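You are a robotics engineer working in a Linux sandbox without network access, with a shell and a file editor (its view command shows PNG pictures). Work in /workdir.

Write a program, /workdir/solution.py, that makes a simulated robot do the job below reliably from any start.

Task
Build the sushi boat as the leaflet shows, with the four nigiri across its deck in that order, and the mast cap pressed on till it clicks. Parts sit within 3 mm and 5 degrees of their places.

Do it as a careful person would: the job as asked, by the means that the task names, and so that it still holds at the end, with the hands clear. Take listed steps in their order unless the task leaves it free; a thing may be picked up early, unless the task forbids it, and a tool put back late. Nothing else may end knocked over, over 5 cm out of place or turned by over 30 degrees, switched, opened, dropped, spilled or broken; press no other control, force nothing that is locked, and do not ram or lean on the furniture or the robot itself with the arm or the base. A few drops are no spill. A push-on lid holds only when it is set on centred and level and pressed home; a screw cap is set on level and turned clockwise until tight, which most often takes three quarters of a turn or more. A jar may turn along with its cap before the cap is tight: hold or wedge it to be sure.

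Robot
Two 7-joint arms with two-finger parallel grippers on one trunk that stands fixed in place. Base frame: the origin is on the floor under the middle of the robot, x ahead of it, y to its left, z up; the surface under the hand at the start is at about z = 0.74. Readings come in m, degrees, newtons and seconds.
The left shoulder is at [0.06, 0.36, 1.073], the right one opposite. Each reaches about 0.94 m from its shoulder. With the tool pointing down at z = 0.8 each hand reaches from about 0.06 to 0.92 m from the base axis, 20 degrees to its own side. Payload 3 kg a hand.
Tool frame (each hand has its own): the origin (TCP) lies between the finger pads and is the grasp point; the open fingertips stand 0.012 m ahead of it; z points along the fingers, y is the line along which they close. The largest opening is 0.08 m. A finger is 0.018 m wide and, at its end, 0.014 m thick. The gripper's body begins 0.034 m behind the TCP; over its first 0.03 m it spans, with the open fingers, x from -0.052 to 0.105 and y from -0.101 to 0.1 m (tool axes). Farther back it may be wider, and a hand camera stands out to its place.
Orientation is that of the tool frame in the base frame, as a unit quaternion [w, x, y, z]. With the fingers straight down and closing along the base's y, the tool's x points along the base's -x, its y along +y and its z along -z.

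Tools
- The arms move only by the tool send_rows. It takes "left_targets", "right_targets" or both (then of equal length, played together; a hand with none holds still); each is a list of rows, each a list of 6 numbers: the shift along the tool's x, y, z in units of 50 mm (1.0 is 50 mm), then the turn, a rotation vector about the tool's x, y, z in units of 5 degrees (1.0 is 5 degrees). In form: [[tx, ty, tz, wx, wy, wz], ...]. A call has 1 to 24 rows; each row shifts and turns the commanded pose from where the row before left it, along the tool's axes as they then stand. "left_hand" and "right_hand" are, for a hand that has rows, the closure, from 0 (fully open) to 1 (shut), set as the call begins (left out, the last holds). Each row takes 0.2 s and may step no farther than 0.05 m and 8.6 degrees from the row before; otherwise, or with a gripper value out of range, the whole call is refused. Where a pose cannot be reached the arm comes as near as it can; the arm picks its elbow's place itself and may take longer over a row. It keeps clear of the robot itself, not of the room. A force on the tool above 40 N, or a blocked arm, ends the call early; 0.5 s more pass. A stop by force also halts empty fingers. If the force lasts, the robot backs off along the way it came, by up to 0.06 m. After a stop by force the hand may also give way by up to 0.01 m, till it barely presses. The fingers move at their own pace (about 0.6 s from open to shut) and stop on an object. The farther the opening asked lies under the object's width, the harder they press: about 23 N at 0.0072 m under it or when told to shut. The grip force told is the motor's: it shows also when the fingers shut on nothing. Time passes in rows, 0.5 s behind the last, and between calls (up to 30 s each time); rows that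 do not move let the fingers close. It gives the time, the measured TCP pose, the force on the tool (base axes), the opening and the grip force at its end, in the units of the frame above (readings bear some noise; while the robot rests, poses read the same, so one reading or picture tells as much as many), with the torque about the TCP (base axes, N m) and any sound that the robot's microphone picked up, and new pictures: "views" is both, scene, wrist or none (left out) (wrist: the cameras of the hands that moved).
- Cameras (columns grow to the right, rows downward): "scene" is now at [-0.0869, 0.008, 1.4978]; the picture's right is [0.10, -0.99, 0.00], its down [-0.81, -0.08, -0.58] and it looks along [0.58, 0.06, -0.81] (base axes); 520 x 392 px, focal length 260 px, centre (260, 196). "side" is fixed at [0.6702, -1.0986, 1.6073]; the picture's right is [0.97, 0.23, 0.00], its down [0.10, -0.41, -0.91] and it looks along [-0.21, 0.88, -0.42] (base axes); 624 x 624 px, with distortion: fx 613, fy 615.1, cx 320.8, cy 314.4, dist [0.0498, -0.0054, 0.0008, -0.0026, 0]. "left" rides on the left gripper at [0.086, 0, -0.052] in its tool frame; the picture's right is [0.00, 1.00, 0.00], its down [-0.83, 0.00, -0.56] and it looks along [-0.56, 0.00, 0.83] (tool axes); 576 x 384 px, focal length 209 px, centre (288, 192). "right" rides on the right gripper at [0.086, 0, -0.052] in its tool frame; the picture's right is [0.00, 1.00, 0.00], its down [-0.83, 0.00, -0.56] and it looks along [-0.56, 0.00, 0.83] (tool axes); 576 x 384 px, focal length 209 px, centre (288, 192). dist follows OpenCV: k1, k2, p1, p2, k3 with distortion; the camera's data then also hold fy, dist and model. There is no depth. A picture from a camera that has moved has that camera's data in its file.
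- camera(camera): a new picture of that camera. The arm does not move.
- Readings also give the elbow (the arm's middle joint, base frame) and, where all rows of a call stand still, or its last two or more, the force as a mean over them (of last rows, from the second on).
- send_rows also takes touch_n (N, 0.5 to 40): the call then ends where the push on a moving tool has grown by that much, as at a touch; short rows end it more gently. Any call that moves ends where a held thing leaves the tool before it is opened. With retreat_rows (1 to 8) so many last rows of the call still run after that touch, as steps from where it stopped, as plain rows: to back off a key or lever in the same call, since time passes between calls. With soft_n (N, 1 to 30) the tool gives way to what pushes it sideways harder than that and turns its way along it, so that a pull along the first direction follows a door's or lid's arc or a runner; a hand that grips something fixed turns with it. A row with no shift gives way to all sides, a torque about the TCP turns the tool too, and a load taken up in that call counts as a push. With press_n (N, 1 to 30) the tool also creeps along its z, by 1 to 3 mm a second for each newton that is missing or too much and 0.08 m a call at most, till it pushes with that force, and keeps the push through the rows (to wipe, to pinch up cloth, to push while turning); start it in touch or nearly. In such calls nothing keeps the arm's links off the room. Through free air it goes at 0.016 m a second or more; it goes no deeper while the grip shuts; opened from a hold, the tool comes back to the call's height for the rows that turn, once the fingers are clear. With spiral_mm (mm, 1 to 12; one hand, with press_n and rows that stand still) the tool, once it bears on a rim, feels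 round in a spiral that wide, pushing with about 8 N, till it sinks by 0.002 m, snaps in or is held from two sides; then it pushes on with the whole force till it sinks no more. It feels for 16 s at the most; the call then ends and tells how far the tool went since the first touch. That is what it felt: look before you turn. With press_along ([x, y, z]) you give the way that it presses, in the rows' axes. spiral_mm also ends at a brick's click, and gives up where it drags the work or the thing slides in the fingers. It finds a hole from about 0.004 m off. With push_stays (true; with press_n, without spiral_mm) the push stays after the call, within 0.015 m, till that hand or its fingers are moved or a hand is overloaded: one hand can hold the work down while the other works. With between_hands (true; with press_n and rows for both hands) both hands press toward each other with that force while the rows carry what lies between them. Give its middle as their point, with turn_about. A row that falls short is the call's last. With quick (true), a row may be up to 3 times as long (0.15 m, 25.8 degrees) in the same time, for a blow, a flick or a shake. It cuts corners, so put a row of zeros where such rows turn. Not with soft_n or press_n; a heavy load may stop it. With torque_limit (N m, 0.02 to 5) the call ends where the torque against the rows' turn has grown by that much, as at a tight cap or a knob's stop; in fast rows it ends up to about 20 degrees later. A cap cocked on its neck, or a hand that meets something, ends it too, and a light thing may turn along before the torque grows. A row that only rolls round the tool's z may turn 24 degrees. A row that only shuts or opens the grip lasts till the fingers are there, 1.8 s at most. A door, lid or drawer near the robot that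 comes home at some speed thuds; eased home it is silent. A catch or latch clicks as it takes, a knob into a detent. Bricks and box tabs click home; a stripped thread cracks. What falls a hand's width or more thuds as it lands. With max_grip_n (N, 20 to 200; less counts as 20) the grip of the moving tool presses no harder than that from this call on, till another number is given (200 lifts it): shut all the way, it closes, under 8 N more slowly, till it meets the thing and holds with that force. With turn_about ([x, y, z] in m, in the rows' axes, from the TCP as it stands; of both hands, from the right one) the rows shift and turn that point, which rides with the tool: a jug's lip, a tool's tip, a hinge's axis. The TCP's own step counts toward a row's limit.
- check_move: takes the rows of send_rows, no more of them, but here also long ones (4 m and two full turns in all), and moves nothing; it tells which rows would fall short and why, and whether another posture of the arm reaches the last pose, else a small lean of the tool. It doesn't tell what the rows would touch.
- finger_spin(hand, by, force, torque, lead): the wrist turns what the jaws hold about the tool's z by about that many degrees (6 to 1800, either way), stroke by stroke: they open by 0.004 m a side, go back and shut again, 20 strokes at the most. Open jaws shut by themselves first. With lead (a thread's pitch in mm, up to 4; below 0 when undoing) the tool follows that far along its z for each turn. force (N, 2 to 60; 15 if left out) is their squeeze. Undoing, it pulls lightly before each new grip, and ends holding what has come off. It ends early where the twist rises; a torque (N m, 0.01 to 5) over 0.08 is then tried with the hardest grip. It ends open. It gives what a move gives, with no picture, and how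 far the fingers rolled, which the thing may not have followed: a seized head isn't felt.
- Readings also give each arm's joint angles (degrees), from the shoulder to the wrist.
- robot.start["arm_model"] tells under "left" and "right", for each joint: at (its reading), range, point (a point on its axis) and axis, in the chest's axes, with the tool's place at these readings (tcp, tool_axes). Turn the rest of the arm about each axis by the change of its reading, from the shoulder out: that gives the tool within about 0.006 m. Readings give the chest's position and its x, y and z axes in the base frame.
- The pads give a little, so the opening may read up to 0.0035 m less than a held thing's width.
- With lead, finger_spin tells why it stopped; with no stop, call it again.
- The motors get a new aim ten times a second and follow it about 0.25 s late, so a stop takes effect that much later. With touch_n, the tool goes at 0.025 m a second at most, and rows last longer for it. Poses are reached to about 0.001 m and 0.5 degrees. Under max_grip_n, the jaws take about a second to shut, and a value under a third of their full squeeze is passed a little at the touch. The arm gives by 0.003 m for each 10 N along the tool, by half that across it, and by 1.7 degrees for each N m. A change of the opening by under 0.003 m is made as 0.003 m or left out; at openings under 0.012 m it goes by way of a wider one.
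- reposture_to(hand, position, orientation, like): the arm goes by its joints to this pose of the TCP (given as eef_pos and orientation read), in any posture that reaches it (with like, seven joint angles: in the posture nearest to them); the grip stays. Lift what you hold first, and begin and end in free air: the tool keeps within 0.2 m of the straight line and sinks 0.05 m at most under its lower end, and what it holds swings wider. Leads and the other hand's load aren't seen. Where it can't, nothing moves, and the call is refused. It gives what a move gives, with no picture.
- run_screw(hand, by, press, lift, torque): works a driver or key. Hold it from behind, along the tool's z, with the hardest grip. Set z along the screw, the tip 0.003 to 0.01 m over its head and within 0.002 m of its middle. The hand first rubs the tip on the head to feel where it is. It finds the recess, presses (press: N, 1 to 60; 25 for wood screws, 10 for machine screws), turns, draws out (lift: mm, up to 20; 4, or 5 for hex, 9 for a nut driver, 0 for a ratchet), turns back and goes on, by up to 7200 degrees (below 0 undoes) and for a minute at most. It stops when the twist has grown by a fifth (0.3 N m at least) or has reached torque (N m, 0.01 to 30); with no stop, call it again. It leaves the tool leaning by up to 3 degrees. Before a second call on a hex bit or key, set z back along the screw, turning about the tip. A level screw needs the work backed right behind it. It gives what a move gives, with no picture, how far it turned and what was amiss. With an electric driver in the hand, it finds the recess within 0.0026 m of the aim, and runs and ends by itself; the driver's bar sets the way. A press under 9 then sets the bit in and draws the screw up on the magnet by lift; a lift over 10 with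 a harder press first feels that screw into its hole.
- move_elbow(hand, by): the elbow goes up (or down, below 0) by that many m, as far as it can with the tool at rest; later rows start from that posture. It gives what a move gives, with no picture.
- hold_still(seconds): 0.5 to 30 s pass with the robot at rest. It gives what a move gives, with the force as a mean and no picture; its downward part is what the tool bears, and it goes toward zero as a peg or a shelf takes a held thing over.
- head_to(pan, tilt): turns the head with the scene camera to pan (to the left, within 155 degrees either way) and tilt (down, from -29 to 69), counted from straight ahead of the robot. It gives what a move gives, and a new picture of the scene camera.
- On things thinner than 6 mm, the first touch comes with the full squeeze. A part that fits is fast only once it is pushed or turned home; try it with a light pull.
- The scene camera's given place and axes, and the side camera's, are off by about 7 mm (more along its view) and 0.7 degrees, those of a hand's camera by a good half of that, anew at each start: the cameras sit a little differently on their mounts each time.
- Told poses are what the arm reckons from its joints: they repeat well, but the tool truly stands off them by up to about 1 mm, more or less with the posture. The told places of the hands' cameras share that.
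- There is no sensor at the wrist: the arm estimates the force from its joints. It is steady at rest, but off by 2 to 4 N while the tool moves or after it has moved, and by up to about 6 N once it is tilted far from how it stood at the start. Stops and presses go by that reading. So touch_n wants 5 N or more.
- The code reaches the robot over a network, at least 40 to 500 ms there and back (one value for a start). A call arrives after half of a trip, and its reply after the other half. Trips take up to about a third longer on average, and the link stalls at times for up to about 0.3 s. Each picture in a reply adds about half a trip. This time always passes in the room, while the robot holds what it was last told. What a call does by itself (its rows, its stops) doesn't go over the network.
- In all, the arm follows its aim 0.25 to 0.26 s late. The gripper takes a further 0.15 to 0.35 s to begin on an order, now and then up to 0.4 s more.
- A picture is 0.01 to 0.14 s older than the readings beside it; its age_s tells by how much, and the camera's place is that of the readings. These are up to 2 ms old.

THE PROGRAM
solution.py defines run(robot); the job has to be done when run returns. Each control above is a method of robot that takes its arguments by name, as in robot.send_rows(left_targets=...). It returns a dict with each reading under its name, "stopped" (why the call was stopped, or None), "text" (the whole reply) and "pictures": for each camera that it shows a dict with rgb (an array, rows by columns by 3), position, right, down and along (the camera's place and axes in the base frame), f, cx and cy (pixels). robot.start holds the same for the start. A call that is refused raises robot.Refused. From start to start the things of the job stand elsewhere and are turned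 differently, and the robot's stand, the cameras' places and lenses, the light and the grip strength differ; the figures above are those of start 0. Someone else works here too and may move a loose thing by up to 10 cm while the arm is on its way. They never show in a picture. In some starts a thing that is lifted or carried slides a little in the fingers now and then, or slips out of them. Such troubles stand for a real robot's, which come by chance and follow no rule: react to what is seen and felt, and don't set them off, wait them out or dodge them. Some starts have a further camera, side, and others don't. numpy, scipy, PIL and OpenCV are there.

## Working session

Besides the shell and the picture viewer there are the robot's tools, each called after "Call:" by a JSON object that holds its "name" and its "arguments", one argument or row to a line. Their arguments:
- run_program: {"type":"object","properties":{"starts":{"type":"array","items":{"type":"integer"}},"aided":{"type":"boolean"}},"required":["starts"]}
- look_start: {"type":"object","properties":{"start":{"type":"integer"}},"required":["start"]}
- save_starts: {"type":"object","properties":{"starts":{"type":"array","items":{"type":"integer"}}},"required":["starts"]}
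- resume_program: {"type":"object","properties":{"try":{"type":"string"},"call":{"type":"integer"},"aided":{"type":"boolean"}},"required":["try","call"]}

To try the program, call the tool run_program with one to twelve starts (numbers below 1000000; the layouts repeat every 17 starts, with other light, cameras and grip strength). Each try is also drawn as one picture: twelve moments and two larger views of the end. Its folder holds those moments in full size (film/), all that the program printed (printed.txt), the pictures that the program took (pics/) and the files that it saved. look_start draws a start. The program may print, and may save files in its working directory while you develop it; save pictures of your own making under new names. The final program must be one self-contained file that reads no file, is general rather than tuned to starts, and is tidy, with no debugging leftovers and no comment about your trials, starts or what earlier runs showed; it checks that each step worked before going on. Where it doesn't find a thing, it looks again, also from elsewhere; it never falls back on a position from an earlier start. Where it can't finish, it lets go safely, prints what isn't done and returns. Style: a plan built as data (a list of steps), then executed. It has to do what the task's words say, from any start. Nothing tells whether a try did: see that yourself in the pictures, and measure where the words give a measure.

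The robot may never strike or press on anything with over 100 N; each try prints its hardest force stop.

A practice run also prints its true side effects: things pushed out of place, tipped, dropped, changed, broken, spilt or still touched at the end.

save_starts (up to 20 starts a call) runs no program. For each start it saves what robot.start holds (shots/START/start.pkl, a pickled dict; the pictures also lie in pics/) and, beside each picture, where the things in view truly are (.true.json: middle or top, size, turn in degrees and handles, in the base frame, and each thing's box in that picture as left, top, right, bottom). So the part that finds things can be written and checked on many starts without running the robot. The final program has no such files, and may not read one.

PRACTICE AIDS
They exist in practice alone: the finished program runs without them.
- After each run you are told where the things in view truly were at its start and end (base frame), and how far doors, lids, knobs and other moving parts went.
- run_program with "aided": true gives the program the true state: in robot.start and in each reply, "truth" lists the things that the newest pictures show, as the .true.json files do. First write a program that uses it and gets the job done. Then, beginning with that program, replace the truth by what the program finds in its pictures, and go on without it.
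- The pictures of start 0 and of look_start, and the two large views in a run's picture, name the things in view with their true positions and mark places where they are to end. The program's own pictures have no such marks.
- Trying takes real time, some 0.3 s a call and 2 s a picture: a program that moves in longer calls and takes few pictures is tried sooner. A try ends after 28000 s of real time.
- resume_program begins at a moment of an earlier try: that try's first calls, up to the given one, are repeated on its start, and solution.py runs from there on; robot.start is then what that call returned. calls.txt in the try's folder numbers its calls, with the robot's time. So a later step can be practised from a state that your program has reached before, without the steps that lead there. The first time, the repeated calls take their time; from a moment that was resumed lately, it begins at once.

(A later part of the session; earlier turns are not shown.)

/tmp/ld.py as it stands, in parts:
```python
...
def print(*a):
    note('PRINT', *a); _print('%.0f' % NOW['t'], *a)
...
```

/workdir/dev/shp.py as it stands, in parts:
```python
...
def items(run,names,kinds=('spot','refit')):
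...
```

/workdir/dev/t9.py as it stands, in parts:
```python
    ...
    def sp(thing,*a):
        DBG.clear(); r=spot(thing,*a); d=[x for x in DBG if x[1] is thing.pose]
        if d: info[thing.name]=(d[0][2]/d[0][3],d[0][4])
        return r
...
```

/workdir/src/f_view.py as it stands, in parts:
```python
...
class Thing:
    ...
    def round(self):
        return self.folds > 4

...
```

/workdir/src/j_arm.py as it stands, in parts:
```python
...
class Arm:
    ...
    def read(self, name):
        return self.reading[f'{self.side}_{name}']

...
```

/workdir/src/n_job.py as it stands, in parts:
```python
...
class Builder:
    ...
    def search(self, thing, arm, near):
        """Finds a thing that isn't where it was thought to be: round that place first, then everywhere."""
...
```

```bash
cd /workdir; export OMP_NUM_THREADS=1 OPENBLAS_NUM_THREADS=1; cat > dev/q35.py <<'E'
import re,glob,collections
names=['other railing','railing','deck','cabin','roof','tuna','omelette','prawn','mackerel','mast','sail','cap','hull']
low=[];G=collections.defaultdict(lambda:[0,0]); sp=collections.defaultdict(list)
for f in sorted(glob.glob('runs/03[4-9]*/log.txt')+glob.glob('runs/04*/log.txt')):
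    L=open(f).read().split('\n'); cur=None; grip=None
    for i,l in enumerate(L):
        m=re.search(r'shows (\w+) v\d+ ([\d.]+) col([-\d.]+)',l)
        if m and m[1]=='True' and float(m[3])<0.02: low.append((cur,float(m[2]),float(m[3]),f[5:-8],l[:7]))
        n=next((n for n in names if re.search(r'\b'+n+r'\b',l)),None)
        if n and 'TRUTH' not in l and n!='hull': cur=n
        m=re.search(r'gap([\d.]+) force([\d.]+) in hand',l)
        if m:
            F=float(m[2]); k='rigid' if F>10 else 'soft<1.6' if F<1.6 else 'soft<2.3' if F<2.3 else 'soft>2.3'; G[k][0]+=1; grip=k
        if 'DEV DROP' in l: grip=None
        if 'SHED' in l and grip: G[grip][1]+=1; print(f[5:-8],grip,l); grip=None
        m=re.search(r'spot (.*) (\d+) views ratio([-\d.]+) sup([\d.]+) moved\d+ err\[(.*?)\]',l)
        if m: sp[m[1].replace('other ','')].append((float(m[4]),max(abs(float(x)) for x in m[5].split())>8))
print(dict(G))
for x in sorted(low): print(x)
import numpy as np
for n,v in sp.items():
    v=np.array(v); t=v[v[:,1]==0,0]; print(n,len(t),np.percentile(t,[0,2,10,50]).round(2) if len(t) else '','false',v[v[:,1]==1,0])
E
python dev/q35.py;  python dev/rv.py 046_147 83 99; cp v/d.png v/e.png; python dev/rv.py 046_150 172+; python - <<'E'
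import cv2,numpy as np
a,b=cv2.imread('v/e.png'),cv2.imread('v/d.png'); cv2.imwrite('v/d.png',np.vstack([a,b[:1036]]))
E
```

```text
038_start57 rigid 1138.4 SHED cap gap0.0
038_start82 soft<2.3  804.2 SHED omelette gap58.1
038_start84 rigid  220.3 SHED railing gap0.0
042_start106 rigid  400.9 SHED cabin gap0.0
042_start110 rigid 1640.9 SHED sail gap13.4
042_start84 rigid  299.0 SHED other railing gap0.0
043_start84 rigid  432.3 SHED other railing gap11.2
044_start84 rigid  430.5 SHED other railing gap12.0
045_start124 rigid  432.3 SHED roof gap0.0
045_start125 soft<2.3 1328.0 SHED mackerel gap59.1
045_start132 soft>2.3  745.0 SHED tuna gap59.2
045_start132 soft<2.3 1355.1 SHED prawn gap59.2
046_start147 soft<1.6  664.1 SHED omelette gap58.9
046_start147 rigid 1589.3 SHED cap gap0.0
046_start147 rigid 1803.3 SHED mackerel gap59.2
{'rigid': [407, 10], 'soft>2.3': [78, 1], 'soft<2.3': [96, 3], 'soft<1.6': [43, 1]}
('cabin', 0.68, 0.004, '038_start57', ' 481.5 ')
('cabin', 0.71, 0.008, '042_start113', ' 390.2 ')
('cabin', 0.71, 0.013, '038_start64', ' 392.4 ')
('cabin', 0.72, -0.058, '034_start3', ' 695.8 ')
('cabin', 0.73, 0.007, '037_start58', ' 420.0 ')
('cabin', 0.73, 0.007, '045_start119', ' 459.9 ')
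('cabin', 0.73, 0.008, '038_start58', ' 414.4 ')
('cabin', 0.73, 0.014, '042_start112', ' 517.6 ')
('cabin', 0.74, 0.01, '046_start145', ' 465.8 ')
('cabin', 0.75, 0.005, '037_start64', ' 460.7 ')
('cabin', 0.75, 0.006, '046_start151', ' 462.3 ')
('cabin', 0.75, 0.008, '046_start147', ' 417.7 ')
('cabin', 0.76, 0.004, '035_start7', ' 776.2 ')
('cabin', 0.76, 0.004, '037_start52', ' 482.3 ')
('cabin', 0.76, 0.008, '042_start111', ' 451.4 ')
('cabin', 0.76, 0.008, '045_start127', ' 446.6 ')
('cabin', 0.76, 0.013, '038_start56', ' 474.9 ')
('cabin', 0.77, 0.006, '046_start137', ' 442.6 ')
('cabin', 0.77, 0.008, '046_start139', ' 424.8 ')
('cabin', 0.78, 0.007, '037_start59', ' 443.0 ')
('cabin', 0.78, 0.008, '037_start66', ' 411.7 ')
('cabin', 0.78, 0.008, '042_start110', ' 401.2 ')
('cabin', 0.78, 0.008, '042_start114', ' 448.3 ')
('cabin', 0.78, 0.012, '045_start124', ' 394.3 ')
('cabin', 0.78, 0.014, '042_start106', ' 515.4 ')
('cabin', 0.79, 0.008, '038_start82', ' 543.8 ')
('cabin', 0.79, 0.008, '046_start150', ' 410.2 ')
('cabin', 0.79, 0.009, '042_start116', ' 523.5 ')
('cabin', 0.79, 0.013, '037_start57', ' 437.5 ')
('cabin', 0.79, 0.013, '045_start125', ' 473.1 ')
('cabin', 0.8, 0.008, '037_start55', ' 434.8 ')
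('cabin', 0.8, 0.009, '045_start129', ' 464.4 ')
('cabin', 0.8, 0.012, '046_start138', ' 411.8 ')
('cabin', 0.8, 0.013, '038_start84', ' 483.3 ')
('cabin', 0.8, 0.015, '037_start61', ' 602.7 ')
('cabin', 0.81, 0.008, '046_start143', ' 440.6 ')
('cabin', 0.81, 0.013, '045_start131', ' 414.9 ')
('cabin', 0.83, 0.007, '038_start68', ' 468.2 ')
('cabin', 0.83, 0.007, '042_start68', ' 435.8 ')
('cabin', 0.83, 0.013, '045_start132', ' 434.6 ')
('cabin', 0.85, 0.013, '045_start123', ' 422.5 ')
('cabin', 0.88, 0.007, '042_start116', ' 464.4 ')
('cabin', 0.92, -0.051, '034_start3', ' 684.2 ')
('cabin', 0.92, -0.01, '046_start145', ' 406.8 ')
('cabin', 0.94, 0.009, '042_start106', ' 387.5 ')
('cabin', 0.95, 0.018, '042_start106', ' 458.0 ')
('mackerel', 0.6, 0.01, '046_start138', '1190.9 ')
('mackerel', 0.76, -0.049, '046_start147', '1324.2 ')
('mackerel', 0.81, -0.109, '042_start106', '1068.4 ')
('mackerel', 0.84, -0.032, '042_start106', '1060.9 ')
('mackerel', 0.87, -0.046, '045_start123', ' 888.3 ')
('mackerel', 0.88, -0.117, '037_start55', ' 922.7 ')
('mackerel', 0.91, -0.026, '045_start123', ' 881.6 ')
('mackerel', 0.91, 0.017, '038_start82', '1142.9 ')
('mackerel', 0.96, -0.054, '037_start55', ' 914.7 ')
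('mast', 0.71, 0.0, '042_start110', '1667.3 ')
('omelette', 0.57, -0.046, '038_start82', ' 867.6 ')
('omelette', 0.64, -0.012, '038_start82', ' 856.4 ')
('omelette', 0.86, 0.006, '037_start66', ' 605.2 ')
('omelette', 0.93, -0.007, '042_start106', ' 723.4 ')
('omelette', 0.95, 0.004, '037_start59', ' 690.1 ')
('omelette', 0.96, -0.028, '045_start127', ' 620.7 ')
('omelette', 0.96, 0.015, '037_start55', ' 694.3 ')
('omelette', 0.97, -0.03, '042_start110', ' 589.2 ')
('omelette', 0.97, -0.016, '038_start57', ' 853.9 ')
('omelette', 0.97, 0.019, '042_start106', ' 713.4 ')
('other railing', 0.55, 0.016, '042_start111', ' 316.5 ')
('other railing', 0.66, 0.008, '046_start145', ' 319.8 ')
('other railing', 0.84, 0.016, '042_start114', ' 308.6 ')
('other railing', 0.99, 0.005, '045_start131', ' 285.5 ')
('other railing', 1.0, 0.015, '046_start139', ' 288.3 ')
('prawn', 0.82, -0.093, '037_start58', ' 771.5 ')
('prawn', 0.83, 0.011, '045_start127', ' 760.6 ')
('prawn', 0.85, -0.011, '037_start58', ' 762.3 ')
('prawn', 0.86, -0.008, '045_start127', ' 770.1 ')
('prawn', 0.93, -0.019, '035_start7', '1304.0 ')
('prawn', 0.95, 0.013, '046_start143', ' 770.5 ')
('prawn', 0.96, -0.01, '038_start56', ' 906.8 ')
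('railing', 0.52, -0.001, '046_start150', '1300.3 ')
('railing', 0.77, 0.007, '045_start125', ' 235.1 ')
('railing', 0.81, 0.011, '035_start16', ' 200.5 ')
('railing', 0.81, 0.019, '036_start16', ' 206.1 ')
('railing', 0.87, 0.012, '034_start3', ' 219.3 ')
('railing', 0.87, 0.015, '046_start145', ' 238.7 ')
('railing', 0.96, 0.014, '036_start3', ' 219.7 ')
('railing', 0.98, 0.005, '046_start139', ' 208.6 ')
('railing', 0.99, 0.016, '035_start3', ' 227.1 ')
('railing', 1.0, -0.001, '045_start124', ' 193.5 ')
('sail', 0.55, 0.014, '045_start125', '1858.9 ')
('sail', 0.57, -0.002, '042_start114', '1180.1 ')
('sail', 0.59, 0.014, '042_start111', '1334.6 ')
('sail', 0.6, -0.002, '042_start114', '1188.2 ')
('sail', 0.61, -0.002, '042_start111', '1258.1 ')
('sail', 0.62, -0.005, '045_start131', '1207.3 ')
('sail', 0.62, -0.002, '042_start112', '1208.6 ')
('sail', 0.63, -0.002, '042_start111', '1246.9 ')
('sail', 0.64, -0.029, '046_start145', '1191.3 ')
('sail', 0.67, -0.002, '037_start55', '1073.8 ')
('sail', 0.67, -0.002, '038_start56', '1199.3 ')
('sail', 0.67, -0.002, '042_start112', '1219.7 ')
('sail', 0.68, -0.002, '045_start125', '1780.0 ')
('sail', 0.68, -0.002, '045_start125', '1790.4 ')
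('sail', 0.68, -0.002, '045_start129', '1133.9 ')
('sail', 0.68, -0.002, '046_start138', ' 981.7 ')
('sail', 0.69, -0.002, '042_start106', '1262.5 ')
('sail', 0.69, -0.002, '046_start145', '1151.5 ')
('sail', 0.69, 0.0, '046_start139', ' 972.0 ')
('sail', 0.7, -0.002, '038_start57', '1309.0 ')
('sail', 0.7, -0.002, '038_start64', '1384.8 ')
('sail', 0.7, -0.002, '045_start119', '1051.8 ')
('sail', 0.71, -0.002, '045_start129', '1142.5 ')
('sail', 0.71, 0.0, '034_start3', '1642.5 ')
('sail', 0.71, 0.0, '037_start55', '1082.5 ')
('sail', 0.71, 0.0, '038_start56', '1206.2 ')
('sail', 0.72, -0.002, '037_start58', '1032.0 ')
('sail', 0.72, -0.002, '046_start143', '1057.5 ')
('sail', 0.72, -0.002, '046_start145', '1141.7 ')
('sail', 0.73, -0.025, '046_start145', '1200.5 ')
('sail', 0.73, -0.002, '042_start68', '1147.1 ')
('sail', 0.73, -0.002, '045_start119', '1060.3 ')
('sail', 0.73, -0.002, '045_start124', '1036.0 ')
('sail', 0.73, 0.0, '035_start7', '1823.7 ')
('sail', 0.73, 0.0, '038_start64', '1390.5 ')
('sail', 0.74, -0.002, '042_start106', '1273.5 ')
('sail', 0.74, -0.002, '046_start138', ' 972.9 ')
('sail', 0.74, 0.015, '035_start7', '1918.3 ')
('sail', 0.75, -0.014, '042_start110', '1727.1 ')
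('sail', 0.75, -0.002, '037_start52', '1155.6 ')
('sail', 0.76, -0.014, '042_start110', ' 956.5 ')
('sail', 0.76, 0.0, '046_start137', ' 996.9 ')
('sail', 0.76, 0.018, '042_start110', ' 956.5 ')
('sail', 0.77, -0.002, '034_start1', '1718.0 ')
('sail', 0.77, -0.002, '038_start57', '1317.8 ')
('sail', 0.77, -0.002, '045_start123', '1056.5 ')
('sail', 0.77, 0.0, '034_start1', '1723.2 ')
('sail', 0.78, -0.015, '042_start110', ' 963.1 ')
('sail', 0.78, -0.006, '045_start131', '1213.4 ')
('sail', 0.78, -0.002, '034_start3', '1651.6 ')
('sail', 0.78, -0.002, '038_start58', ' 918.8 ')
('sail', 0.78, 0.0, '042_start116', '1404.7 ')
('sail', 0.78, 0.0, '045_start124', '1042.3 ')
('sail', 0.78, 0.0, '046_start139', ' 965.7 ')
('sail', 0.78, 0.0, '046_start143', '1067.5 ')
('sail', 0.78, 0.0, '046_start150', ' 978.7 ')
('sail', 0.79, -0.002, '038_start68', '1104.3 ')
('sail', 0.79, 0.0, '037_start66', ' 974.6 ')
('sail', 0.79, 0.0, '038_start82', '1316.8 ')
('sail', 0.79, 0.0, '046_start151', '1123.8 ')
('sail', 0.8, -0.002, '037_start58', '1040.8 ')
('sail', 0.8, -0.002, '038_start58', ' 927.2 ')
('sail', 0.8, -0.002, '038_start68', '1112.9 ')
('sail', 0.81, 0.0, '046_start151', '1130.3 ')
('sail', 0.82, -0.002, '035_start7', '1817.9 ')
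('sail', 0.82, -0.002, '037_start61', '1425.3 ')
('sail', 0.82, 0.0, '045_start123', '1065.9 ')
('sail', 0.82, 0.0, '046_start150', ' 988.1 ')
('sail', 0.83, 0.0, '042_start113', ' 918.7 ')
('sail', 0.83, 0.0, '042_start113', ' 928.4 ')
('sail', 0.84, -0.002, '037_start52', '1150.1 ')
('sail', 0.84, 0.0, '037_start66', ' 969.2 ')
('sail', 0.84, 0.018, '037_start59', '1057.0 ')
('sail', 0.85, -0.002, '037_start61', '1430.9 ')
('sail', 0.85, -0.002, '042_start116', '1396.0 ')
('sail', 0.85, -0.002, '042_start68', '1155.5 ')
('sail', 0.85, -0.002, '046_start137', ' 990.5 ')
('sail', 0.86, -0.013, '042_start110', '1736.3 ')
('sail', 0.86, -0.013, '045_start127', '1012.0 ')
('sail', 0.87, 0.0, '045_start132', '1820.8 ')
('sail', 0.87, 0.0, '046_start147', '1484.8 ')
('sail', 0.88, -0.014, '045_start127', '1020.3 ')
('sail', 0.88, -0.002, '045_start132', '1811.4 ')
('sail', 0.88, 0.0, '038_start82', '1323.9 ')
('sail', 0.88, 0.0, '046_start147', '1475.5 ')
('sail', 0.89, -0.014, '037_start59', '1057.0 ')
('sail', 0.92, -0.015, '037_start59', '1065.8 ')
('tuna', 0.76, 0.012, '045_start119', ' 565.8 ')
('tuna', 0.77, 0.005, '038_start64', ' 581.0 ')
('tuna', 0.91, -0.027, '038_start58', ' 523.3 ')
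('tuna', 0.93, -0.003, '037_start58', ' 589.4 ')
('tuna', 0.95, -0.021, '038_start56', ' 582.7 ')
('tuna', 0.95, 0.004, '046_start139', ' 529.2 ')
('tuna', 0.96, -0.022, '035_start7', ' 972.7 ')
('tuna', 0.97, -0.049, '046_start145', ' 612.5 ')
('tuna', 0.97, -0.012, '046_start143', ' 545.0 ')
('tuna', 0.98, 0.003, '034_start3', ' 988.0 ')
hull 46 [0.37 0.4  0.43 0.5 ] false [0.4]
slate 47 [0.61 0.62 0.65 0.73] false []
deck 97 [0.46 0.6  0.64 0.71] false [0.46 0.45 0.6 ]
railing 269 [0.46 0.5  0.59 0.76] false [0.33 0.71 0.43]
roof 99 [0.44 0.53 0.56 0.62] false []
cabin 102 [0.48 0.62 0.69 0.78] false []
tuna 115 [0.52 0.54 0.59 0.71] false [0.34]
omelette 117 [0.45 0.55 0.61 0.72] false [0.41 0.45 0.4  0.4  0.38 0.41 0.44 0.34 0.38 0.49]
prawn 125 [0.46 0.5  0.59 0.7 ] false [0.55]
mackerel 106 [0.5  0.51 0.6  0.69] false [0.4  0.44]
sail 54 [0.45 0.48 0.5  0.57] false []
cap 122 [0.17 0.26 0.31 0.39] false [0.42 0.35 0.47 0.33 0.41 0.35 0.2  0.27 0.25 0.33 0.29 0.32 0.5  0.46
 0.33 0.24]
mast 8 [0.43 0.43 0.44 0.58] false []
leaflet 15 [0.67 0.67 0.69 0.72] false []
```

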